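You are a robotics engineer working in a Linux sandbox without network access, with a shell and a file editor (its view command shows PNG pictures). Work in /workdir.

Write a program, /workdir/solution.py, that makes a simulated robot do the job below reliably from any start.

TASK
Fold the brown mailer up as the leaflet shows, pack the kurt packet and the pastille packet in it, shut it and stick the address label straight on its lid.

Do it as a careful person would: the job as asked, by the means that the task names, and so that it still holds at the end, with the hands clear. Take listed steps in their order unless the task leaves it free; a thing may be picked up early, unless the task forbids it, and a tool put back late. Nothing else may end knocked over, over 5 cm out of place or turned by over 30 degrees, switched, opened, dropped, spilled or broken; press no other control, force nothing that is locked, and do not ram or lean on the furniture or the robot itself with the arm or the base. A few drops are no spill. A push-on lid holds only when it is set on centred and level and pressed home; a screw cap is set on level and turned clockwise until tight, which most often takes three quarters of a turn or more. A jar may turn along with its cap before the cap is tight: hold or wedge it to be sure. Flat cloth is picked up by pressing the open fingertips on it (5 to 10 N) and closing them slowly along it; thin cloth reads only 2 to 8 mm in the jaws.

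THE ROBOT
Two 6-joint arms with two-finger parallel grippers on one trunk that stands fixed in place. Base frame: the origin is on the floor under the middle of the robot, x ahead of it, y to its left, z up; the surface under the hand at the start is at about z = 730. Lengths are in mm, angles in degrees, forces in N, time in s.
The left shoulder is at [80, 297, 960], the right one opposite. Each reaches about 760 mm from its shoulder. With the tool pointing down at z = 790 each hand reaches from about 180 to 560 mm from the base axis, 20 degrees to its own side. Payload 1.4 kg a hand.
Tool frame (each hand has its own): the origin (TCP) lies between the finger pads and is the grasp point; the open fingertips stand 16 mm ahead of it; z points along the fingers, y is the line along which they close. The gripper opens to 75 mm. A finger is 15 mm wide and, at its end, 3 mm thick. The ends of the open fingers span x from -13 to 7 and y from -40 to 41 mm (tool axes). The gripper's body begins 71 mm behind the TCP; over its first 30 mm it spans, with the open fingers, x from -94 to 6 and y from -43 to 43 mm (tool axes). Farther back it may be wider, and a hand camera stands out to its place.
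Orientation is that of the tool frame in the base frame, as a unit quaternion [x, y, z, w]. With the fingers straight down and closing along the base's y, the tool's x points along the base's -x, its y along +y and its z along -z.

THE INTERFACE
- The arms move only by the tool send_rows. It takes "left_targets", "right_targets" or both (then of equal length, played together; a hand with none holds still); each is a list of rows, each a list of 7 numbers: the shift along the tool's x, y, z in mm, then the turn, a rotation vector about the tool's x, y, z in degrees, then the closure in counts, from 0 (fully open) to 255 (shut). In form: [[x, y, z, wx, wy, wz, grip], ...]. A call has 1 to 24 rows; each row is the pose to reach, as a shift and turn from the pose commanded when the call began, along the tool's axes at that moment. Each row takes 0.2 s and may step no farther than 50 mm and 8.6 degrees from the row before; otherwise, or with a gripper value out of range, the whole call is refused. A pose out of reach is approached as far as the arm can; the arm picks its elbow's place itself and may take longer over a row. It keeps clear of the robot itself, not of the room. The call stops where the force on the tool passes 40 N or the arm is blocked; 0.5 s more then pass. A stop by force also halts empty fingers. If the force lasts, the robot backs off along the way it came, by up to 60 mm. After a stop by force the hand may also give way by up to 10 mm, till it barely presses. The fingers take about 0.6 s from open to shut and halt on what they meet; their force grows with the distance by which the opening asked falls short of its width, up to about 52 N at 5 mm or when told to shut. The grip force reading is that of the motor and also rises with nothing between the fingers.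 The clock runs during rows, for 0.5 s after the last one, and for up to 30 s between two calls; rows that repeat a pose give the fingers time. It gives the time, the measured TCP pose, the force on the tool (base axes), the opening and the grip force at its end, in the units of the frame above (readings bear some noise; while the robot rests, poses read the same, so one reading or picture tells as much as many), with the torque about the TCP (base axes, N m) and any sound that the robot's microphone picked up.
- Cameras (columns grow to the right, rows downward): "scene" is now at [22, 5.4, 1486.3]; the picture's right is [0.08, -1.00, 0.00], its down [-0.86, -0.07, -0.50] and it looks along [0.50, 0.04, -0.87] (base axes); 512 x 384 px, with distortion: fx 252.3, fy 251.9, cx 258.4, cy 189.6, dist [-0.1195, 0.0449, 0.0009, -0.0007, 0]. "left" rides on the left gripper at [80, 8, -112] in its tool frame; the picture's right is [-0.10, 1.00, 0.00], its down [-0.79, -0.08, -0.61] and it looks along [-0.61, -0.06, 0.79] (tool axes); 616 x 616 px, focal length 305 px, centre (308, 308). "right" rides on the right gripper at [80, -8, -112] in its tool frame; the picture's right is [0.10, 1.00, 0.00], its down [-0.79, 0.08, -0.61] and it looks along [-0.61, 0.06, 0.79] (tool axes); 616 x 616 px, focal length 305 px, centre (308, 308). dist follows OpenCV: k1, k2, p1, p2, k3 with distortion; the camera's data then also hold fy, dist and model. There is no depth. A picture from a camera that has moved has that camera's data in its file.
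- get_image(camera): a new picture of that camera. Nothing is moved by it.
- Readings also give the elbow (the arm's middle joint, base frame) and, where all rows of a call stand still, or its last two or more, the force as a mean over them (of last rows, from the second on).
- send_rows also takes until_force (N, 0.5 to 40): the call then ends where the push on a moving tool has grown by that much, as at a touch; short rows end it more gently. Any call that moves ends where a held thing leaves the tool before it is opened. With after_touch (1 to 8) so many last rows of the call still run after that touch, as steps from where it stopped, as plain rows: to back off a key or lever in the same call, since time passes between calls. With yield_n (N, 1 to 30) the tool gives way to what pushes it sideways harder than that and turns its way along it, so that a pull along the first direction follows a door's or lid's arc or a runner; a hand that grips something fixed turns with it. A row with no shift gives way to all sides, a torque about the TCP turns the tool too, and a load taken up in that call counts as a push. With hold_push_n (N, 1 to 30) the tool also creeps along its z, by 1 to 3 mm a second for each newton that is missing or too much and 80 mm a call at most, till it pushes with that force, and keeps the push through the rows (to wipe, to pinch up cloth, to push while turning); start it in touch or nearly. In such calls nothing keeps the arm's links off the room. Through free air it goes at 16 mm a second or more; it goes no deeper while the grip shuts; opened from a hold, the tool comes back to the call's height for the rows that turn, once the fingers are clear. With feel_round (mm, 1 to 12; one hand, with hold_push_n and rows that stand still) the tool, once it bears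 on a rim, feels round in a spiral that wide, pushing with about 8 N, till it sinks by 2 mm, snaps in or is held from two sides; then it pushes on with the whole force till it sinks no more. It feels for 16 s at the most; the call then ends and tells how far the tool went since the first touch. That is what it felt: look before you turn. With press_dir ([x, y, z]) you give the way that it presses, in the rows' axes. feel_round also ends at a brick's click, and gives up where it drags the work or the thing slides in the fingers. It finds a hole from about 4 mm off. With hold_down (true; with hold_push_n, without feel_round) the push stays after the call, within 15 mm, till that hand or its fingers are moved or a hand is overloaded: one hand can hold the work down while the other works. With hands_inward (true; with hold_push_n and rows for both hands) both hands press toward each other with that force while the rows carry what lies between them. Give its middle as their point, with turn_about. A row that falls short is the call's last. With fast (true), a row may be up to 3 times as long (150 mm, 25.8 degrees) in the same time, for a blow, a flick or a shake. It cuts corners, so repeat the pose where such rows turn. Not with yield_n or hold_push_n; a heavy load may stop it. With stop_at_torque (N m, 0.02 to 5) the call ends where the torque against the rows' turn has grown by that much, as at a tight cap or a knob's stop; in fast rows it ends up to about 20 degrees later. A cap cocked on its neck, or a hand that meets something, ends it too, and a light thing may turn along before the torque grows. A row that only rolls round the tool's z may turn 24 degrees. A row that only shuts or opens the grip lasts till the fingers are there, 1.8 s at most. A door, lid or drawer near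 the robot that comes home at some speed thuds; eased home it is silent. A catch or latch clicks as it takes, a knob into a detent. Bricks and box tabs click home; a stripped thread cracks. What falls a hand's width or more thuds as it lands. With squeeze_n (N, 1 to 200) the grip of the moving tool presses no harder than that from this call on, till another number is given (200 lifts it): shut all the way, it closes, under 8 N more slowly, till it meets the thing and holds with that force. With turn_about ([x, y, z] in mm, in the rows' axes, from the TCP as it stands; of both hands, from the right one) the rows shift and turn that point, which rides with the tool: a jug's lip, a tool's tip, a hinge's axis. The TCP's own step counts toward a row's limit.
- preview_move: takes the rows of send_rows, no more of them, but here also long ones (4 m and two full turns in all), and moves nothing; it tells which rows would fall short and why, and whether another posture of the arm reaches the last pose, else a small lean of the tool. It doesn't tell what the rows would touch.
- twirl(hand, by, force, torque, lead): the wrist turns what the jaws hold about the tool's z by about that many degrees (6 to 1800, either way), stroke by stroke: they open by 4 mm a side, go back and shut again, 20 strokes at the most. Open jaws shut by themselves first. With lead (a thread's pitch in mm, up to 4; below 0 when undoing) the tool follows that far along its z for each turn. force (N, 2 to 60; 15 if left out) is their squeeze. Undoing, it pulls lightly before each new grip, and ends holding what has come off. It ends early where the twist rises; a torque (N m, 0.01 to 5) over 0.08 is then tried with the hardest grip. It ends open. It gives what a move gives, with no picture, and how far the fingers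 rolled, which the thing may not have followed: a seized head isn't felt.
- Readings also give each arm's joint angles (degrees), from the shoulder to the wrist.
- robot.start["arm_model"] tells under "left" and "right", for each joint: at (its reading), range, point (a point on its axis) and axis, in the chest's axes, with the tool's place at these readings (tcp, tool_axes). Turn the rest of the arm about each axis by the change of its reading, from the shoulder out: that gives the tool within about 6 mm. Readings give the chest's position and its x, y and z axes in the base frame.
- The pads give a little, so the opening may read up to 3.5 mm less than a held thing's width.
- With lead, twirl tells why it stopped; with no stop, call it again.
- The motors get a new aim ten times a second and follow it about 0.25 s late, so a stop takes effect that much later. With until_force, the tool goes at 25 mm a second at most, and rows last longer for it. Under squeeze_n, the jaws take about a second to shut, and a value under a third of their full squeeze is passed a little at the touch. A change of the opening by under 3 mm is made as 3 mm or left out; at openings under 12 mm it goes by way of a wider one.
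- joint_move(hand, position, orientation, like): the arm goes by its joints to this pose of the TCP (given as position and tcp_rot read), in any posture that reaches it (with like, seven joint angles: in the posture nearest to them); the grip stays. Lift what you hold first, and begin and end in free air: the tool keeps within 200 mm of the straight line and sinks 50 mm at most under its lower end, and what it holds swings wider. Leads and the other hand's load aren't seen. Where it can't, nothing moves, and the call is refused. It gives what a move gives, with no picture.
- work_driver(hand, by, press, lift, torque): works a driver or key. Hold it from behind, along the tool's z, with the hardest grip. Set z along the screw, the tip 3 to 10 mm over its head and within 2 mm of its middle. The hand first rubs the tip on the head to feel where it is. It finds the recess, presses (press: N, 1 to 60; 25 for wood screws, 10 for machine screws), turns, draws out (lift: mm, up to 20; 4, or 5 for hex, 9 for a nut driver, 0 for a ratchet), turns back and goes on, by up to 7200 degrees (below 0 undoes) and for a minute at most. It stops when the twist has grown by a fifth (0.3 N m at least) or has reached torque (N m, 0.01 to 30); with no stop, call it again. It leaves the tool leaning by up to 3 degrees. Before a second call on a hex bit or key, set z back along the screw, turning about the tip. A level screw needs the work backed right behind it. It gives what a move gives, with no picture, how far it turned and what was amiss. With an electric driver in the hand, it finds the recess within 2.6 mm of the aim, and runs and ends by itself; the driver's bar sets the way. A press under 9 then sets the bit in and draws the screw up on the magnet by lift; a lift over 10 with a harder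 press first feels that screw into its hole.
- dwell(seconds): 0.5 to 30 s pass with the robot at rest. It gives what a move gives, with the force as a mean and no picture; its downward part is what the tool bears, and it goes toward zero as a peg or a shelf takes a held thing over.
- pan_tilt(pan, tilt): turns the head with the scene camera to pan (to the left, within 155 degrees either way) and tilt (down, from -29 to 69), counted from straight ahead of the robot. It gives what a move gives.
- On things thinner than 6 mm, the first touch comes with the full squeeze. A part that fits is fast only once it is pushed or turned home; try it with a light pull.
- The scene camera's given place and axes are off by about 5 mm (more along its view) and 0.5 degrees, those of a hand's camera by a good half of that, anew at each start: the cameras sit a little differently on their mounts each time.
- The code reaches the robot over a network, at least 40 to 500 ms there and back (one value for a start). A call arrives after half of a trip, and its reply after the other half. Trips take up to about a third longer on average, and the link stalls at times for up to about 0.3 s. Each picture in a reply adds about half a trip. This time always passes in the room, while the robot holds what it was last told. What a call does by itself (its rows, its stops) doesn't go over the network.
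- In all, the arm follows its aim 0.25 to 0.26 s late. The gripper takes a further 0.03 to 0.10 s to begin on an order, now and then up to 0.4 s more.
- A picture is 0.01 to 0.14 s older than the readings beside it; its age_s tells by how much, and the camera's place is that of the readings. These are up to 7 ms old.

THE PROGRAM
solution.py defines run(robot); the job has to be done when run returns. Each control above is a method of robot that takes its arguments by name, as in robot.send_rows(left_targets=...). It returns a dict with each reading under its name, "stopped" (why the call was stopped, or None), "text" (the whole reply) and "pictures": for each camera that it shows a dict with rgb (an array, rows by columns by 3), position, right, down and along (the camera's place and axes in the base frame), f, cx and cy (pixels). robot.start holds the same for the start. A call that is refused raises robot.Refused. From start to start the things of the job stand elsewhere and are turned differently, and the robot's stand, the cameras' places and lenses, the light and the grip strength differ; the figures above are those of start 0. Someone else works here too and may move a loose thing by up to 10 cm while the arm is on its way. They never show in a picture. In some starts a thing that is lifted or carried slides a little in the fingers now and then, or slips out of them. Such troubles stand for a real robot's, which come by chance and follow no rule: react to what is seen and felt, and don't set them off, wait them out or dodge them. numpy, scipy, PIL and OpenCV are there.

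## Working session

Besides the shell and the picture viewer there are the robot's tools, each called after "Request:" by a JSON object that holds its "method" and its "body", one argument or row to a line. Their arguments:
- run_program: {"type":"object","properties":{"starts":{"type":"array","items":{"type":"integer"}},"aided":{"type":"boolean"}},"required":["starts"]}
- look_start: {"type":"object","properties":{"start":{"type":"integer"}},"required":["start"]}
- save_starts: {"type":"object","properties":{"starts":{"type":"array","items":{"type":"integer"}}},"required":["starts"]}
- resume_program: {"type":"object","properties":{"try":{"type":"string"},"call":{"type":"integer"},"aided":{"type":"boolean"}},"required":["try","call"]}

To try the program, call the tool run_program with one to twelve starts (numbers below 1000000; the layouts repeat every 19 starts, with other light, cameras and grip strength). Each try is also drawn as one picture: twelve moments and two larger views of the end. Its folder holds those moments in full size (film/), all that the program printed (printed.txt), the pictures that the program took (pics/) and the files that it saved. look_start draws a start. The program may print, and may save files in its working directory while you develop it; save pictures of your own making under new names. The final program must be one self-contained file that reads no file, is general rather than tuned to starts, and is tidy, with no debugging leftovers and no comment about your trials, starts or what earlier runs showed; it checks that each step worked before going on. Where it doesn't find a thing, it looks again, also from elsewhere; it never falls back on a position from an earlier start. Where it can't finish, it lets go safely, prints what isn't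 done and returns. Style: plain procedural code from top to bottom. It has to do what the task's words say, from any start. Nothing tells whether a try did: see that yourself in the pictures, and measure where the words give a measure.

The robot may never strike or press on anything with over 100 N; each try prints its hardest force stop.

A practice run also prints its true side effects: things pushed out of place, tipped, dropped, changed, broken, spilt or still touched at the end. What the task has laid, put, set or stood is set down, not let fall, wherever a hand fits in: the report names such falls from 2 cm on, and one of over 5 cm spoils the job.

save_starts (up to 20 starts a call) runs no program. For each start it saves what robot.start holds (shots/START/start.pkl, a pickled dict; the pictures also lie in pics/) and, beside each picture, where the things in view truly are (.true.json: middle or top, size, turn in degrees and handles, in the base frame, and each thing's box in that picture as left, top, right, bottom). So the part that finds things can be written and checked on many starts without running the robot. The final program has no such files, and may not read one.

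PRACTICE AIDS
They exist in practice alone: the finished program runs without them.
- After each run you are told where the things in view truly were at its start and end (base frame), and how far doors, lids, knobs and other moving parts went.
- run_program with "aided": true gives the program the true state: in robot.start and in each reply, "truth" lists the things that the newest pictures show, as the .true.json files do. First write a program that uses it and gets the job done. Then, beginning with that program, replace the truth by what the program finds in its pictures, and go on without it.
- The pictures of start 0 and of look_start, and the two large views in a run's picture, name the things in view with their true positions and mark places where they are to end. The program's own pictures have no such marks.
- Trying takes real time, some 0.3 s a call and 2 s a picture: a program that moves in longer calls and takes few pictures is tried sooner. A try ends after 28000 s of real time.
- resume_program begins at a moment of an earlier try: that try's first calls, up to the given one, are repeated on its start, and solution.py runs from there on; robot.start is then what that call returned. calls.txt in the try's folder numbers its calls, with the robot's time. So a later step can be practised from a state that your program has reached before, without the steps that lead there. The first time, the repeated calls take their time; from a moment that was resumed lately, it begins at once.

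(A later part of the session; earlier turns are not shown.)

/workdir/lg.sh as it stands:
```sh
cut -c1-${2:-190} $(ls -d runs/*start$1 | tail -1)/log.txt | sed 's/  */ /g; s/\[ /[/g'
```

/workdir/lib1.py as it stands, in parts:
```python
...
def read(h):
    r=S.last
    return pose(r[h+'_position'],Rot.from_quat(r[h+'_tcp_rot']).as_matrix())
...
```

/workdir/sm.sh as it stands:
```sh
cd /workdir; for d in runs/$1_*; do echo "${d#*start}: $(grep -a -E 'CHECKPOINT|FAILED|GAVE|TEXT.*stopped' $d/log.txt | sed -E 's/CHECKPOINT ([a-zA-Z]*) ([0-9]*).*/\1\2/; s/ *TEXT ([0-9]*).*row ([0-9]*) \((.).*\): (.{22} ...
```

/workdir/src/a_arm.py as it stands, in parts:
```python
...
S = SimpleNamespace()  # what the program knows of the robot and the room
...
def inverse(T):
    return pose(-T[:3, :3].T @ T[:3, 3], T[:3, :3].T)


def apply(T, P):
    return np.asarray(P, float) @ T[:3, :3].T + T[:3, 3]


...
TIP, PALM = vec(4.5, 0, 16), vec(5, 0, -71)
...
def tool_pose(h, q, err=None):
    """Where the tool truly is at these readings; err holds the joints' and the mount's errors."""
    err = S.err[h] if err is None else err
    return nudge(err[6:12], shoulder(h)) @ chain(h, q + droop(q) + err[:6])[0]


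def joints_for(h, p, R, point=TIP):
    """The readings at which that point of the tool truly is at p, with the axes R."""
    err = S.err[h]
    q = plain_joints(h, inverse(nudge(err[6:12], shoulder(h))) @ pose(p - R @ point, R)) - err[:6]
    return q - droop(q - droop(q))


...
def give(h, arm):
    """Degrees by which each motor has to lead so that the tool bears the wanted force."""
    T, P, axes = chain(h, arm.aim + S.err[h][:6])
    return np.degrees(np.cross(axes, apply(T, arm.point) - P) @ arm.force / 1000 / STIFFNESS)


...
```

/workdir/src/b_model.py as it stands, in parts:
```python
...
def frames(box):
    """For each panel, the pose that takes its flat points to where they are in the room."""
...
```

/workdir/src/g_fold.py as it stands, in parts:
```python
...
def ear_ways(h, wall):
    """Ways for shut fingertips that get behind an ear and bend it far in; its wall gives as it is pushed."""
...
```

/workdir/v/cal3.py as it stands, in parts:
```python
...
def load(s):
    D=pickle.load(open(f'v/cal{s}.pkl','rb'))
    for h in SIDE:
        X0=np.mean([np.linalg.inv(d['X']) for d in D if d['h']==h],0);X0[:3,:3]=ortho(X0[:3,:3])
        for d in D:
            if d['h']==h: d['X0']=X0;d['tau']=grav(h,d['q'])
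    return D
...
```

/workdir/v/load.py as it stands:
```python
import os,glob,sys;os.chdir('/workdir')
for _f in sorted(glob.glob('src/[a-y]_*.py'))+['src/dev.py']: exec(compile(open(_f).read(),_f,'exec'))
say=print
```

```bash
cd /workdir; cp -r src v/src_071; sh sm.sh 071; sh lg.sh 247 230 | awk '/CHECKPOINT wings/{f=1} f' | head -48
```

```text
239: ready127 front184 back217 carry236 sideR284 shift300 sideL347 lockL392 lockR433 pack488 wings522 ! {tuck: 64} ! {tuck: 66} ! {tuck: 68} ! {tuck: 69} GAVE UP the lid would not shut 652.0 None 
242: STOP87l ready183 front239 back269 carry288 sideR334 shift349 sideL395 ! lock ! the right hand missed its grip ! lock STOP516l ! lock ! lock GAVE UP a side wall would not lock 604.4 None 
243: ready139 front193 back223 carry241 sideR285 shift299 sideL343 lockL387 lockR424 pack493 wings525 ! {tuck: 63} ! {tuck: 64} ! {tuck: 67} ! {tuck: 69} GAVE UP the lid would not shut 653.3 None 
244: ready145 front200 back230 carry249 sideR293 shift308 sideL353 lockL396 lockR435 pack485 wings516 ! {tuck: 58} ! {tuck: 62} ! {tuck: 64} ! {tuck: 66} GAVE UP the lid would not shut 627.4 None 
245: ready118 front174 back205 carry224 sideR271 shift286 sideL333 ! an arm met something ! lock STOP384l ! an arm met something ! lock ! an arm met something ! lock ! an arm met something ! lock GAVE UP a side wall would not lock 445.9 None 
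246: ready137 front192 back221 carry239 ! {right outer: 10} ! {right outer: 10} ! {right outer: 10} GAVE UP a side wall stays down 320.1 None 
247: ready138 front194 back224 carry243 sideR288 shift303 sideL348 lockL392 lockR431 pack482 wings515 ! {tuck: 66} ! {tuck: 68} ! {tuck: 61} ! {tuck: 61} GAVE UP the lid would not shut 647.7 None 
248: ready134 front191 back222 carry241 sideR288 shift303 sideL350 STOP393l ! an arm met something ! lock STOP440l lockL454 lockR492 STOP508l pack566 wings599 ! {tuck: 58} ! {tuck: 60} ! {tuck: 60} ! {tuck: 67} GAVE UP the lid would not shut 729.0 None 
249: ready160 front213 back242 carry260 sideR303 shift316 sideL360 lockL401 lockR437 pack487 wings517 ! {tuck: 63} ! {tuck: 66} ! {tuck: 58} ! {tuck: 59} GAVE UP the lid would not shut 642.0 None 
250: ready105 front176 back205 carry223 sideR266 shift280 sideL324 lockL365 lockR403 pack471 wings502 ! {tuck: 58} ! {tuck: 62} ! {tuck: 65} ! {tuck: 65} GAVE UP the lid would not shut 610.9 None 
252: ready125 front185 back222 carry243 sideR295 shift313 sideL365 ! an arm met something ! lock STOP407l ! an arm met something on its way ! lock ! an arm met something on its way ! stage an arm met something on its way STOP445l ! an arm met something on its way GAVE UP an arm met something on its way 457.8 None 
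257: ready180 front230 back260 carry278 ! {right front ear: 18, right back ear: 89} ! {right front ear: 25, right back ear: 88} ! {right front ear: 10, right back ear: 89} GAVE UP an ear stays out 343.3 None 
CHECKPOINT wings 515.0
 {wR87, wL87, tL92, tR91, feL90, tuck16, oL90, iL87, oR90, iR88, lid39}
 square up {'x': np.float64(479.464174917326), 'y': np.float64(38.23748481343607), 'yaw': np.float64(-89.67289034803426)} [443. 55. -88.]
 LOOK 20 t527 share 0.95 x 443(442) y 53(54) yaw -88(-87)
 t534.5 B91.2 lid43.2 tuck34.2 wL87.6 wR87.6 box [445. 52. -86.] 731.0 0 r[0 -74 170] off[1 -1 -1] rot[-1 0 0] f[-7 6 6] l[-3 72 50] off[0 2 5] rot[1 0 0] f[-1 6 1]
 t535.9 B91.2 lid43.6 tuck58.7 wL87.6 wR87.6 box [445. 52. -86.] 731.0 0 r[1 -75 144] off[1 -3 -3] rot[-1 0 0] f[-1 -4 6] l[-3 72 50] off[0 2 5] rot[0 0 0] f[-1 6 2]
 t537.2 B91.2 lid43.6 tuck89.3 wL87.6 wR87.6 box [445. 52. -86.] 731.0 0 r[0 -63 116] off[0 -4 -5] rot[-2 0 0] f[-7 5 1] l[-3 72 50] off[0 2 5] rot[0 0 0] f[-2 2 1]
 t539.0 B91.2 lid36.2 tuck122.9 wL86.3 wR86.3 box [445. 52. -86.] 731.0 0 r[0 -30 109] off[-1 4 3] rot[1 0 0] f[-6 4 -1] l[-3 72 51] off[0 2 6] rot[0 0 0] f[-1 6 2]
 t540.7 B91.2 lid30.8 tuck114.3 wL84.4 wR83.8 box [445. 52. -86.] 731.0 0 r[-1 -34 121] off[-2 13 10] rot[3 1 -1] f[6 -7 0] l[-2 72 50] off[0 2 5] rot[0 0 0] f[0 6 1]
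 t542.5 B91.2 lid30.6 tuck65.5 wL84.3 wR83.8 box [445. 52. -86.] 731.0 0 r[-3 -69 155] off[-3 4 4] rot[1 1 0] f[7 -9 -2] l[-2 72 50] off[0 2 5] rot[0 0 1] f[-1 -2 -1]
 done t542.5 B91.2 lid30.6 tuck65.5 wL84.3 wR83.8 box [445. 52. -86.] 731.0 0 r[-3 -69 155] off[-3 4 4] rot[1 1 0] f[7 -9 -2] l[-2 72 50] off[0 2 5] rot[0 0 1] f[-1 -2 -1]
 left t544.8 B91.2 lid30.5 tuck65.1 wL84.2 wR83.7 box [444. 52. -86.] 731.0 0 r[-2 -100 189] off[0 -2 -1] rot[0 0 0] f[-6 8 1] l[-130 90 95] off[2 2 -2] rot[0 0 0] f[1 -1 -4]
 LOOK 21 t546 share 0.88 x 445(444) y 52(52) yaw -86(-86) tuck 63(65) lid 32(30)
 t554.1 B91.1 lid30.5 tuck79.2 wL84.2 wR83.7 box [444. 52. -86.] 731.0 0 r[9 -31 161] off[2 2 2] rot[0 0 0] f[-1 0 6] l[-2 73 49] off[0 0 4] rot[0 0 0] f[0 0 4]
 t555.8 B91.2 lid40.8 tuck102.4 wL87.2 wR87.3 box [444. 52. -86.] 731.0 0 r[9 -38 133] off[2 -4 -3] rot[-1 0 1] f[-6 2 1] l[-2 72 49] off[0 -1 4] rot[0 0 0] f[-2 2 5]
 t557.0 B91.2 lid33.4 tuck121.8 wL85.8 wR85.0 box [444. 52. -86.] 731.0 0 r[9 -24 127] off[1 2 -3] rot[-1 0 0] f[3 -6 4] l[-2 72 49] off[0 -1 4] rot[0 0 0] f[-2 1 4]
 t558.3 B91.2 lid28.5 tuck69.4 wL82.8 wR82.7 box [431. 49. -83.] 731.0 0 r[13 -23 99] off[9 5 -4] rot[0 -1 -1] f[0 0 4] l[-1 73 45] off[-1 -14 0] rot[-3 1 0] f[-1 1 3]
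 t559.5 B91.2 lid28.3 tuck67.4 wL82.6 wR82.6 box [427. 48. -83.] 731.0 0 r[14 -23 74] off[11 10 2] rot[1 0 -2] f[0 3 4] l[-2 73 43] off[-2 -18 -2] rot[-4 1 0] f[-2 -2 4]
 t560.8 B91.2 lid28.1 tuck67.4 wL82.5 wR82.5 box [425. 48. -82.] 731.0 0 r[9 -22 67] off[6 11 5] rot[2 0 -2] f[-2 2 3] l[-1 73 40] off[-3 -20 -5] rot[-4 2 0] f[-3 -5 4]
 t561.9 B91.2 lid28.0 tuck67.4 wL82.3 wR82.5 box [425. 48. -82.] 731.0 0 r[5 -35 62] off[3 5 -1] rot[1 0 -1] f[-4 5 -5] l[-1 74 39] off[-3 -19 -5] rot[-4 1 0] f[-2 -7 0]
 done t561.9 B91.2 lid28.0 tuck67.4 wL82.3 wR82.5 box [425. 48. -82.] 731.0 0 r[5 -35 62] off[3 5 -1] rot[1 0 -1] f[-4 5 -5] l[-1 74 39] off[-3 -19 -5] rot[-4 1 0] f[-2 -7 0]
 left t564.1 B89.0 lid28.0 tuck67.4 wL82.3 wR82.5 box [425. 48. -82.] 731.0 0 r[27 -93 119] off[-1 2 1] rot[0 1 0] f[-5 4 -4] l[-127 117 93] off[0 1 -3] rot[0 0 0] f[0 -1 -5]
 LOOK 22 t565 share 0.91 x 427(425) y 49(48) yaw -82(-82) lid 31(28) tuck 66(67)
 FAILED {'tuck': 66}
 t573.0 B91.2 lid28.0 tuck82.1 wL82.3 wR82.4 box [425. 48. -82.] 731.0 0 r[5 -29 163] off[-2 1 2] rot[0 0 0] f[-2 -1 5] l[-4 73 45] off[-1 -1 0] rot[0 0 0] f[-2 1 3]
 t574.6 B91.2 lid32.3 tuck107.2 wL85.2 wR84.4 box [425. 48. -82.] 731.0 0 r[6 -30 142] off[-1 1 4] rot[0 1 0] f[-6 3 0] l[-3 72 45] off[-1 -2 0] rot[-1 0 0] f[-2 2 5]
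 t575.9 B91.2 lid30.5 tuck124.4 wL84.2 wR83.7 box [425. 48. -82.] 731.0 0 r[6 -19 134] off[-1 4 2] rot[0 0 0] f[4 -6 6] l[-3 73 45] off[-1 -2 0] rot[-1 0 0] f[-1 3 5]
 t577.1 B91.2 lid27.9 tuck70.6 wL87.0 wR82.4 box [410. 45. -80.] 731.0 0 r[15 -22 98] off[10 2 -6] rot[-1 -1 -1] f[0 2 4] l[-3 73 38] off[-2 -16 -7] rot[-4 2 0] f[0 3 4]
 t578.4 B91.2 lid27.6 tuck69.8 wL87.0 wR82.3 box [406. 44. -79.] 731.0 0 r[11 -21 76] off[8 9 3] rot[1 0 -2] f[0 1 5] l[-4 73 34] off[-5 -21 -11] rot[-5 2 0] f[-2 -2 4]
 t579.7 B91.2 lid27.4 tuck69.8 wL87.0 wR82.2 box [405. 44. -79.] 731.0 0 r[10 -22 68] off[6 9 6] rot[2 0 -2] f[0 1 5] l[-4 74 34] off[-5 -21 -11] rot[-5 2 0] f[-1 0 3]
 t580.7 B91.2 lid27.3 tuck69.8 wL87.0 wR82.2 box [405. 44. -79.] 731.0 0 r[6 -36 63] off[2 3 0] rot[1 0 -1] f[-3 5 -6] l[-2 77 35] off[-3 -17 -10] rot[-4 2 0] f[-1 0 1]
 done t580.7 B91.2 lid27.3 tuck69.8 wL87.0 wR82.2 box [405. 44. -79.] 731.0 0 r[6 -36 63] off[2 3 0] rot[1 0 -1] f[-3 5 -6] l[-2 77 35] off[-3 -17 -10] rot[-4 2 0] f[-1 0 1]
 left t583.2 B89.0 lid27.3 tuck69.8 wL81.8 wR82.2 box [405. 44. -79.] 731.0 0 r[30 -92 124] off[0 1 6] rot[0 1 0] f[-4 4 -2] l[-128 121 95] off[-1 5 -2] rot[0 0 0] f[0 0 -4]
 LOOK 23 t584 share 0.91 x 408(405) y 44(44) yaw -79(-79) lid 30(27) tuck 68(70)
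 FAILED {'tuck': 68}
 square up {'x': np.float64(408.0846398232071), 'y': np.float64(44.09349235276215), 'yaw': np.float64(-78.72339920614927)} [443. 55. -88.]
 LOOK 24 t597 share 0.92 x 442(439) y 53(54) yaw -89(-88)
 t605.1 B91.1 lid26.4 tuck82.3 wL81.1 wR80.3 box [439. 54. -88.] 731.0 0 r[8 -27 165] off[0 0 3] rot[1 0 0] f[-1 -1 6] l[0 76 51] off[0 1 6] rot[0 0 0] f[-1 2 0]
 t606.5 B91.1 lid27.3 tuck112.5 wL81.7 wR80.7 box [439. 54. -88.] 731.0 0 r[11 -27 139] off[2 2 0] rot[-1 0 0] f[-7 3 1] l[-1 72 49] off[0 -3 4] rot[-1 0 0] f[0 6 1]
 t607.8 B91.1 lid27.1 tuck124.4 wL81.6 wR80.6 box [439. 54. -88.] 731.0 0 r[11 -18 133] off[2 4 0] rot[-1 -1 0] f[3 -5 6] l[-1 73 49] off[0 -2 4] rot[-1 0 0] f[-1 4 1]
 t609.0 B91.1 lid25.7 tuck73.4 wL80.6 wR79.9 box [432. 53. -88.] 732.0 0 r[19 -24 100] off[11 7 -5] rot[0 -1 -1] f[0 1 3] l[-1 73 49] off[0 -9 4] rot[-2 1 0] f[-1 5 1]
 t610.3 B91.1 lid25.4 tuck71.4 wL80.4 wR79.8 box [421. 51. -85.] 731.0 0 r[16 -20 74] off[12 10 1] rot[1 -1 -2] f[-1 1 4] l[-1 73 43] off[-3 -20 -1] rot[-4 2 0] f[-1 0 1]
 t611.6 B91.1 lid25.2 tuck71.4 wL80.2 wR79.7 box [421. 51. -85.] 731.0 0 r[12 -22 67] off[8 11 5] rot[1 0 -2] f[0 2 4] l[-1 73 43] off[-3 -21 -1] rot[-5 2 0] f[-2 0 1]
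 t612.6 B91.1 lid25.1 tuck71.4 wL80.1 wR79.6 box [421. 51. -85.] 731.0 0 r[7 -34 64] off[3 5 1] rot[1 0 -1] f[-5 4 -5] l[0 76 44] off[-2 -17 -1] rot[-4 1 0] f[0 -1 -2]
 done t612.6 B91.1 lid25.1 tuck71.4 wL80.1 wR79.6 box [421. 51. -85.] 731.0 0 r[7 -34 64] off[3 5 1] rot[1 0 -1] f[-5 4 -5] l[0 76 44] off[-2 -17 -1] rot[-4 1 0] f[0 -1 -2]
 left t614.9 B91.1 lid25.1 tuck71.4 wL80.1 wR79.6 box [421. 51. -85.] 731.0 0 r[30 -94 118] off[-1 0 0] rot[0 0 0] f[-5 4 -3] l[-127 114 87] off[0 -2 -10] rot[-1 0 0] f[1 -1 -4]
 LOOK 25 t616 share 0.91 x 424(421) y 51(51) yaw -85(-85) lid 28(25) tuck 61(71)
 FAILED {'tuck': 61}
```

```bash
cd /workdir; for s in 245 252; do sh lg.sh $s 200 | awk '/CHECKPOINT sideL/{f=1} f' | head -14; done; sh lg.sh 246 200 | awk '/CHECKPOINT carry/{f=1} f' | head -14; sh lg.sh 242 200 | awk '/CHECKPOINT sideL/{f=1} f' | head -32
```

```text
CHECKPOINT sideL 333.3
 {feR86, F68, oR37, beR85, feL86, oL39, B44}
 ends 5 5.65744618890119
 ends l t349.5 o38.4 t0.0 i0.0 F92.1 B85.5 tab x202.7 z84.3 tip [-55 -63 41] tilt -23 w3.2 g14 boxtilt 0 z 0.0 0.0 -12.0
 TEXT 352.8 ['left hand out of reach, approached as far as the arm can: row 5 (row 5: the arm would meet the other arm; short by 41.0 mm and 2.0 degrees)']
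 TEXT 354.3 ['left hand out of reach, approached as far as the arm can: row 4 (row 4: the arm would meet the other arm; short by 12.0 mm and 1.0 degrees)', 'right hand out of reach, approached as far
 TEXT 355.6 ['left hand out of reach, approached as far as the arm can: row 3 (row 3: the arm would meet the other arm; short by 3.0 mm and 0.0 degrees)']
 TEXT 357.2 ['left hand out of reach, approached as far as the arm can: row 4 (row 4: the arm would meet the other arm; short by 24.0 mm and 1.0 degrees)', 'right hand out of reach, approached as far
 FAILED an arm met something
 LOOK 13 t360 share 0.77 x 411(411) y -46(-52) yaw -89(-90) left outer 37(38) left top 1(1) left inner 1(1) front 74(92) back 47(46)
 FAILED lock
 ends 5 5.92952430541925
 ends l t377.3 o37.0 t0.6 i0.7 F92.1 B84.8 tab x203.7 z82.9 tip [-51 -63 42] tilt -24 w3.2 g12 boxtilt 0 z 0.0 0.0 -12.0
 TEXT 380.5 ['left hand out of reach, approached as far as the arm can: row 5 (row 5: the arm would meet the other arm; short by 36.0 mm and 2.0 degrees)']
CHECKPOINT sideL 365.8
 {feR86, F67, oR35, beR85, feL86, oL40, B37}
 ends 5 5.826931969319276
 ends l t382.6 o38.8 t0.0 i0.0 F92.1 B84.9 tab x202.1 z85.0 tip [-49 -65 42] tilt -23 w3.2 g13 boxtilt 0 z 0.0 0.0 -12.0
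 TEXT 385.0 ['left hand out of reach, approached as far as the arm can: row 1 (row 1: the arm would meet the other arm; short by 11.0 mm and 2.0 degrees)']
 TEXT 386.7 ['left hand out of reach, approached as far as the arm can: row 4 (row 4: the arm would meet the other arm; short by 27.0 mm and 2.0 degrees)']
 FAILED an arm met something
 LOOK 12 t393 share 0.09 x 465(410) y -9(-7) yaw -94(-113) left outer 91(35) left top 85(0) left inner 93(1) front 81(64) back 105(38)
 LOOK 13 t402 share 0.53 x 529(410) y -58(-7) yaw 105(-113) left outer 62(62) left top 34(34) left inner 59(59) front 63(63) back 44(44)
 FAILED lock
beyond reach left [461.3 119.6 906.5] [22. 50.5 44.1 92.7 96.2 99.6]
beyond reach left [495.6 73.7 897.3] [26.6 68.3 13.6 106.4 97.9 110.6]
beyond reach left [529.9 27.8 888.1] [30.5 70.9 13.6 104.7 99.8 121. ]
beyond reach left [564.1 -18.2 878.8] [34. 73.2 13.6 103. 102.1 130.9]
CHECKPOINT carry 239.4
 {}
 LOOK 11 t263 share 0.95 x 434(434) y 46(45) yaw -89(-89) right front ear 69(66) right back ear 87(86) front 51(51) back 33(33)
 LOOK 12 t284 share 0.80 x 435(435) y 43(41) yaw -88(-88) right outer 10(0) front 57(67) back 39(38)
 FAILED {'right outer': 10}
 LOOK 13 t302 share 0.80 x 432(432) y 41(39) yaw -88(-88) right outer 10(0) front 63(67) back 41(41)
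 FAILED {'right outer': 10}
 LOOK 14 t320 share 0.90 x 428(427) y 41(39) yaw -87(-87) right outer 10(0) front 67(67) back 42(41)
 FAILED {'right outer': 10}
GAVE UP a side wall stays down 320.1 None
CHECKPOINT sideL 395.6
 {feR86, F68, oR37, beR85, feL86, oL38, B36}
 ends 5 3.936816734003969
 ends l t411.8 o37.6 t0.0 i0.0 F92.1 B83.2 tab x203.8 z82.8 tip [-45 -60 44] tilt -24 w3.0 g13 boxtilt 0 z 0.0 0.0 -12.0
 held t415.2 l aim[-73 -59 97] off[5 6 6] w50 box [-2 2 1] -1 B83 F92 oL38
 roll l t426.6 o90.0 t69.4 i110.6 F90.2 B88.0 tab x91.6 z3.7 tip [-96 -2 10] tilt -0 w8.7 g47 boxtilt 3 z 1.0 -763 3.0
 eased l t427.7 o90.0 t69.5 i110.4 F90.2 B88.0 tab x91.5 z3.7 tip [-95 -2 10] tilt -0 w9.1 g6 boxtilt 3 z 1.0 -763 3.0
 pressed19 l t429.9 o89.8 t76.4 i103.7 F88.0 B88.0 tab x91.5 z2.9 tip [-93 -62 69] tilt 1 w10.6 g7 boxtilt 3 z -763 -763 3.0
0 [-9.7, 3.6, 33.2]
 again l t432.9 o89.9 t74.0 i106.2 F88.0 B88.0 tab x91.7 z3.1 tip [-93 -56 74] tilt 2 w8.7 g54 boxtilt 2 z -763 -763 2.0
 eased l t434.0 o89.9 t73.5 i106.6 F88.0 B88.0 tab x91.6 z3.2 tip [-94 -56 74] tilt 2 w9.5 g9 boxtilt 2 z -763 -763 2.0
 pressed19 l t436.2 o89.7 t77.2 i103.0 F88.0 B88.0 tab x91.6 z2.8 tip [-92 -59 69] tilt 2 w9.9 g10 boxtilt 4 z -763 -763 4.0
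0 [-5.3, -1.5, 29.8]
 again l t439.2 o90.0 t77.2 i103.1 F88.0 B88.0 tab x91.7 z2.8 tip [-93 -54 74] tilt 2 w8.7 g54 boxtilt 2 z -763 -763 2.0
 eased l t440.3 o89.8 t76.2 i104.0 F88.0 B88.0 tab x91.6 z2.9 tip [-93 -54 74] tilt 2 w9.9 g6 boxtilt 2 z -763 -763 2.0
 pressed21 l t442.6 o89.7 t78.6 i101.7 F88.0 B88.0 tab x91.7 z2.6 tip [-90 -59 68] tilt 2 w10.3 g6 boxtilt 3 z -763 -763 3.0
0 [-3.3, -1.0, 28.8]
 again l t446.0 o89.9 t76.7 i103.6 F88.0 B88.0 tab x91.7 z2.8 tip [-92 -53 73] tilt 3 w9.1 g54 boxtilt 2 z -763 -763 2.0
 eased l t447.1 o89.8 t76.3 i103.9 F88.0 B88.0 tab x91.6 z2.9 tip [-93 -53 73] tilt 3 w9.9 g9 boxtilt 2 z -763 -763 2.0
 pressed25 l t449.6 o89.7 t79.8 i100.5 F88.0 B88.0 tab x91.6 z2.5 tip [-91 -58 68] tilt 2 w9.9 g6 boxtilt 4 z -763 -763 3.0
0 [-0.1, -3.7, 31.6]
 TEXT 451.7 ['heard: click, click']
 again l t453.0 o89.9 t79.5 i100.8 F88.0 B88.0 tab x91.7 z2.5 tip [-93 -52 74] tilt 2 w9.1 g54 boxtilt 3 z -763 -763 3.0
 let go l t455.1 o89.6 t79.2 i100.0 F88.0 B88.0 tab x90.4 z2.6 tip [-92 -46 146] tilt 2 w23.9 g0 boxtilt 4 z -763 -763 5.0
 LOOK 15 t461 share 0.83 x 446(445) y -37(-36) yaw -93(-93) left outer 90(90) left top 103(79) left inner 91(100) front 90(90) back 87(87)
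 FAILED lock
 FAILED the right hand missed its grip
 LOOK 16 t477 share 0.82 x 457(456) y -23(-23) yaw -86(-85) left outer 89(90) left top 98(79) left inner 89(100) front 90(90) back 85(85)
 FAILED lock
 ends 5 3.3442840798244333
 ends l t492.9 o89.7 t78.6 i100.6 F91.3 B84.9 tab x90.5 z2.6 tip [-50 -61 36] tilt -22 w3.4 g13 boxtilt 0 z 0.0 -763 2.0
 held t496.1 l aim[-73 -59 97] off[7 8 5] w50 box [-2 -1 1] -1 B89 F91 iL101 oL90 tL79
```

```bash
cd /workdir; sh lg.sh 257 200 | awk '/CHECKPOINT carry/{f=1} f' | head -30; grep -a "ends\|held t" runs/071_start2{39,43,44,47,48,49,50}/log.txt | cut -c6-170 | sed 's/  */ /g' | grep -v "ends l"
```

```text
CHECKPOINT carry 278.9
 {}
 LOOK 10 t303 share 0.87 x 445(446) y 194(192) yaw -94(-95) right front ear 18(17) right back ear 89(88) front 52(52) back 34(34)
 FAILED {'right front ear': 18, 'right back ear': 89}
 row2 t309.2 r aim[163 -115 14] off[-2 -2 -1] w0 box [2 2 2] -1 B33 F53 beR88 feR17
 row4 t310.2 r aim[118 -115 10] off[-3 0 4] w0 box [-12 7 2] -6 B34 F55 beR88 feR19
 row6 t311.3 r aim[130 -102 21] off[-2 4 2] w0 box [-12 7 1] -6 B34 F55 beR88 feR18
 row8 t312.3 r aim[133 -78 35] off[-6 9 10] w0 box [-12 7 1] -6 B34 F58 beR88 feR44
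 row10 t313.4 r aim[126 -64 42] off[-13 10 15] w0 box [-12 7 1] -6 B34 F59 beR88 feR62
 row12 t314.4 r aim[110 -56 52] off[-18 9 22] w0 box [-12 7 1] -6 B34 F59 beR88 feR30
 row14 t315.5 r aim[90 -58 57] off[-12 2 11] w0 box [-12 7 1] -6 B34 F59 beR88 feR30
 row16 t316.6 r aim[71 -68 53] off[-9 -5 3] w0 box [-12 7 1] -6 B34 F59 beR88 feR30
 row18 t317.7 r aim[55 -82 41] off[-1 -7 0] w0 box [-12 7 1] -6 B34 F56 beR88 feR30
 row20 t318.7 r aim[52 -90 34] off[5 -4 -2] w0 box [-12 7 1] -6 B34 F40 beR88 feR30
 row22 t319.9 r aim[78 -57 54] off[3 2 -9] w0 box [-12 7 1] -6 B34 F53 beR88 feR30
 row24 t320.9 r aim[113 -61 51] off[9 -6 -11] w0 box [-12 7 1] -6 B34 F53 beR88 feR26
 row26 t322.2 r aim[128 -61 111] off[-4 2 2] w0 box [-12 7 1] -6 B34 F53 beR88 feR26
 LOOK 11 t327 share 0.90 x 451(453) y 207(206) yaw -99(-100) right front ear 25(26) right back ear 88(88) front 53(53) back 35(35)
 FAILED {'right front ear': 25, 'right back ear': 88}
 LOOK 12 t343 share 0.90 x 454(456) y 216(214) yaw -102(-103) right front ear 10(29) right back ear 89(88) front 53(53) back 36(36)
 FAILED {'right front ear': 10, 'right back ear': 89}
GAVE UP an ear stays out 343.3 None
071_start239/log.txt: ends 5 3.7560699933735577
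071_start239/log.txt: held t367.7 l aim[-73 -59 97] off[6 9 7] w50 box [ 2 -2 1] -0 B83 F92 oL38
071_start243/log.txt: ends 5 5.618820129062556
071_start243/log.txt: held t362.5 l aim[-73 -59 97] off[5 7 8] w50 box [ 0 -2 1] 1 B83 F92 oL39
071_start244/log.txt: ends 5 5.732460438131511
071_start244/log.txt: held t372.4 l aim[-73 -59 97] off[7 9 7] w50 box [6 4 1] -1 B87 F92 oL37
071_start247/log.txt: ends 5 2.8880904139908807
071_start247/log.txt: held t367.2 l aim[-73 -59 97] off[10 7 9] w50 box [ 3 -2 1] -0 B88 F92 oL38
071_start248/log.txt: ends 5 5.5416161329460465
071_start248/log.txt: held t370.5 l aim[-73 -59 97] off[6 7 4] w50 box [6 1 1] 0 B88 F92 oL38
071_start248/log.txt: ends 5 -0.13057193544329948
071_start248/log.txt: ends 9 0.7819238573551957
071_start248/log.txt: held t426.8 l aim[-73 -59 97] off[3 7 4] w50 box [-4 -7 2] -2 B86 F91 iL101 oL90 tL78
071_start248/log.txt: TEXT 508.1 ['stopped in row 5 (left hand): the held thing left the tool; the commanded pose is now the measured one']
071_start249/log.txt: ends 5 4.11443934584463
071_start249/log.txt: held t378.2 l aim[-73 -59 97] off[ 6 11 6] w50 box [6 1 1] -1 B82 F92 oL38
071_start250/log.txt: ends 5 4.866256460903287
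071_start250/log.txt: held t342.3 l aim[-73 -59 97] off[ 8 10 6] w50 box [5 6 1] -1 B88 F92 oL38
```

```bash
cd /workdir; ls ck | grep "^257_\|^246_\|^245_"; grep -ac "right front ear: [0-9]*, " runs/06[3-9]_*/log.txt runs/07*/log.txt | grep -v ":0"; grep -ac "left front ear: [0-9]*, " runs/06[3-9]_*/log.txt runs/07*/log.txt | grep -v ":0"; grep -ah "LOOK.*front ear" runs/07[01]*/log.txt | sed -E 's/.* y ([-0-9]*).*(left|right) front ear [-0-9]*\(([-0-9]*)\).*back ear [-0-9]*\(([-0-9]*)\).*/\2 y\1 \3 \4/' | sort | tr '\n' ';'; cat > /tmp/t1.py <<'EOF'
exec(open('/workdir/v/load.py').read())
vars(S).update(pickle.load(open(glob.glob('/workdir/ck/257_278*')[0],'rb')))
for y in (50,190):
  S.box.update(x=440,y=y,yaw=-92,front=68);B=inverse(frames(S.box)['base']);print('y',y)
  for w in ear_ways('right','front')[:14]:
    q=joints_for('right',w.p,w.R);arm=SimpleNamespace(aim=q,point=TIP,force=w.force);qs=q+1.08*give('right',arm)
    print(apply(B,w.p).round(),(B[:3,:3]@w.force).round(1),(B[:3,:3]@(apply(tool_pose('right',qs),TIP)-w.p)).round(),q.round())
EOF
python3 /tmp/t1.py
```

```text
245_118.1.pkl
245_174.2.pkl
245_205.6.pkl
245_224.8.pkl
245_271.6.pkl
245_286.7.pkl
245_333.3.pkl
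246_137.6.pkl
246_192.0.pkl
246_221.4.pkl
246_239.4.pkl
257_180.0.pkl
257_230.4.pkl
257_260.3.pkl
257_278.9.pkl
left y-18 86 86;left y-20 86 86;left y-25 87 86;left y-27 86 84;left y-28 86 85;left y-28 86 85;left y-28 86 86;left y-29 86 84;left y-29 86 86;left y-29 86 86;left y-30 86 86;left y-30 86 86;left y-30 86 86;left y-30 86 86;left y-31 86 86;left y-32 86 84;left y-34 86 86;left y-34 86 86;left y-5 86 86;left y12 86 86;left y15 86 86;right y104 86 86;right y107 86 84;right y109 86 85;right y123 86 85;right y146 21 83;right y148 87 83;right y193 26 87;right y194 17 88;right y198 27 87;right y201 30 87;right y207 26 88;right y216 29 88;right y40 86 86;right y41 86 85;right y42 86 86;right y43 86 86;right y44 86 86;right y44 86 86;right y45 86 86;right y45 86 86;right y45 86 86;right y46 66 86;right y46 86 82;right y50 86 85;right y50 86 86;right y56 86 85;right y59 86 83;right y59 86 83;right y59 86 83;y 50
[ 117. -112.   21.] [0. 0. 0.] [ 0. -0. -0.] [ 21.  35. 141. -31.  58.  44.]
[ 125. -105.   24.] [0. 0. 0.] [ 0. -0. -0.] [ 19.  34. 140. -29.  56.  42.]
[130. -95.  28.] [0.  0.3 0.1] [-0.  2.  1.] [ 17.  34. 138. -25.  55.  40.]
[133. -81.  34.] [-0.2  1.2  0.3] [-1. 10.  4.] [ 16.  34. 135. -21.  55.  39.]
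[133. -68.  36.] [-0.8  1.9  0.2] [-3. 16.  8.] [ 15.  35. 131. -17.  55.  38.]
[130. -60.  37.] [-1.2  1.7  0.2] [-5. 15.  8.] [ 16.  34. 127. -11.  57.  37.]
[126. -53.  39.] [-1.6  1.4  0.3] [-7. 12.  9.] [ 17.  35. 123.  -5.  59.  36.]
[120. -47.  42.] [-1.8  1.   0.2] [-9.  9.  9.] [ 19.  35. 119.   0.  62.  36.]
[111. -43.  46.] [-1.6  0.4  0.1] [-8.  4.  6.] [ 21.  36. 114.   6.  65.  36.]
[100. -42.  49.] [-1.7  0.   0. ] [-8.  1.  5.] [ 23.  36. 110.  11.  67.  37.]
[ 90. -43.  52.] [-1.7 -0.3 -0.2] [-7. -2.  3.] [ 25.  37. 108.  13.  68.  38.]
[ 81. -48.  52.] [-1.5 -0.7 -0.4] [-6. -5.  2.] [ 26.  37. 107.  14.  68.  39.]
[ 71. -54.  51.] [-1.3 -1.  -0.6] [-4. -8. -1.] [ 28.  37. 107.  13.  69.  41.]
[ 63. -61.  48.] [-1.  -1.2 -0.8] [ -1. -11.  -3.] [ 30.  37. 108.  11.  69.  42.]
y 190
[ 117. -112.   21.] [0. 0. 0.] [ 0. -0. -0.] [ 42.  43. 123. -29.  71.  62.]
[ 125. -105.   24.] [0. 0. 0.] [ 0. -0. -0.] [ 41.  42. 123. -28.  70.  61.]
[130. -95.  28.] [0.  0.3 0.1] [-0.  2.  1.] [ 39.  42. 122. -27.  69.  60.]
[133. -81.  34.] [-0.2  1.2  0.3] [-2. 10.  6.] [ 37.  42. 120. -24.  68.  58.]
[133. -68.  36.] [-0.8  1.9  0.2] [-5. 16. 10.] [ 36.  42. 117. -20.  67.  57.]
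[130. -60.  37.] [-1.2  1.7  0.2] [-7. 15. 12.] [ 36.  43. 112. -13.  68.  55.]
[126. -53.  39.] [-1.6  1.4  0.3] [-10.  13.  12.] [ 36.  44. 106.  -6.  69.  54.]
[120. -47.  42.] [-1.8  1.   0.2] [-11.   9.  12.] [ 37.  45. 101.   1.  71.  53.]
[111. -43.  46.] [-1.6  0.4  0.1] [-10.   4.   9.] [38. 47. 94.  9. 73. 52.]
[100. -42.  49.] [-1.7  0.   0. ] [-10.   1.   7.] [40. 49. 87. 16. 74. 52.]
[ 90. -43.  52.] [-1.7 -0.3 -0.2] [-9. -3.  5.] [40. 50. 84. 19. 74. 53.]
[ 81. -48.  52.] [-1.5 -0.7 -0.4] [-7. -6.  2.] [42. 51. 82. 20. 74. 54.]
[ 71. -54.  51.] [-1.3 -1.  -0.6] [-5. -9. -0.] [43. 52. 81. 20. 75. 55.]
[ 63. -61.  48.] [-1.  -1.2 -0.8] [ -2. -11.  -3.] [44. 52. 81. 19. 76. 56.]
```

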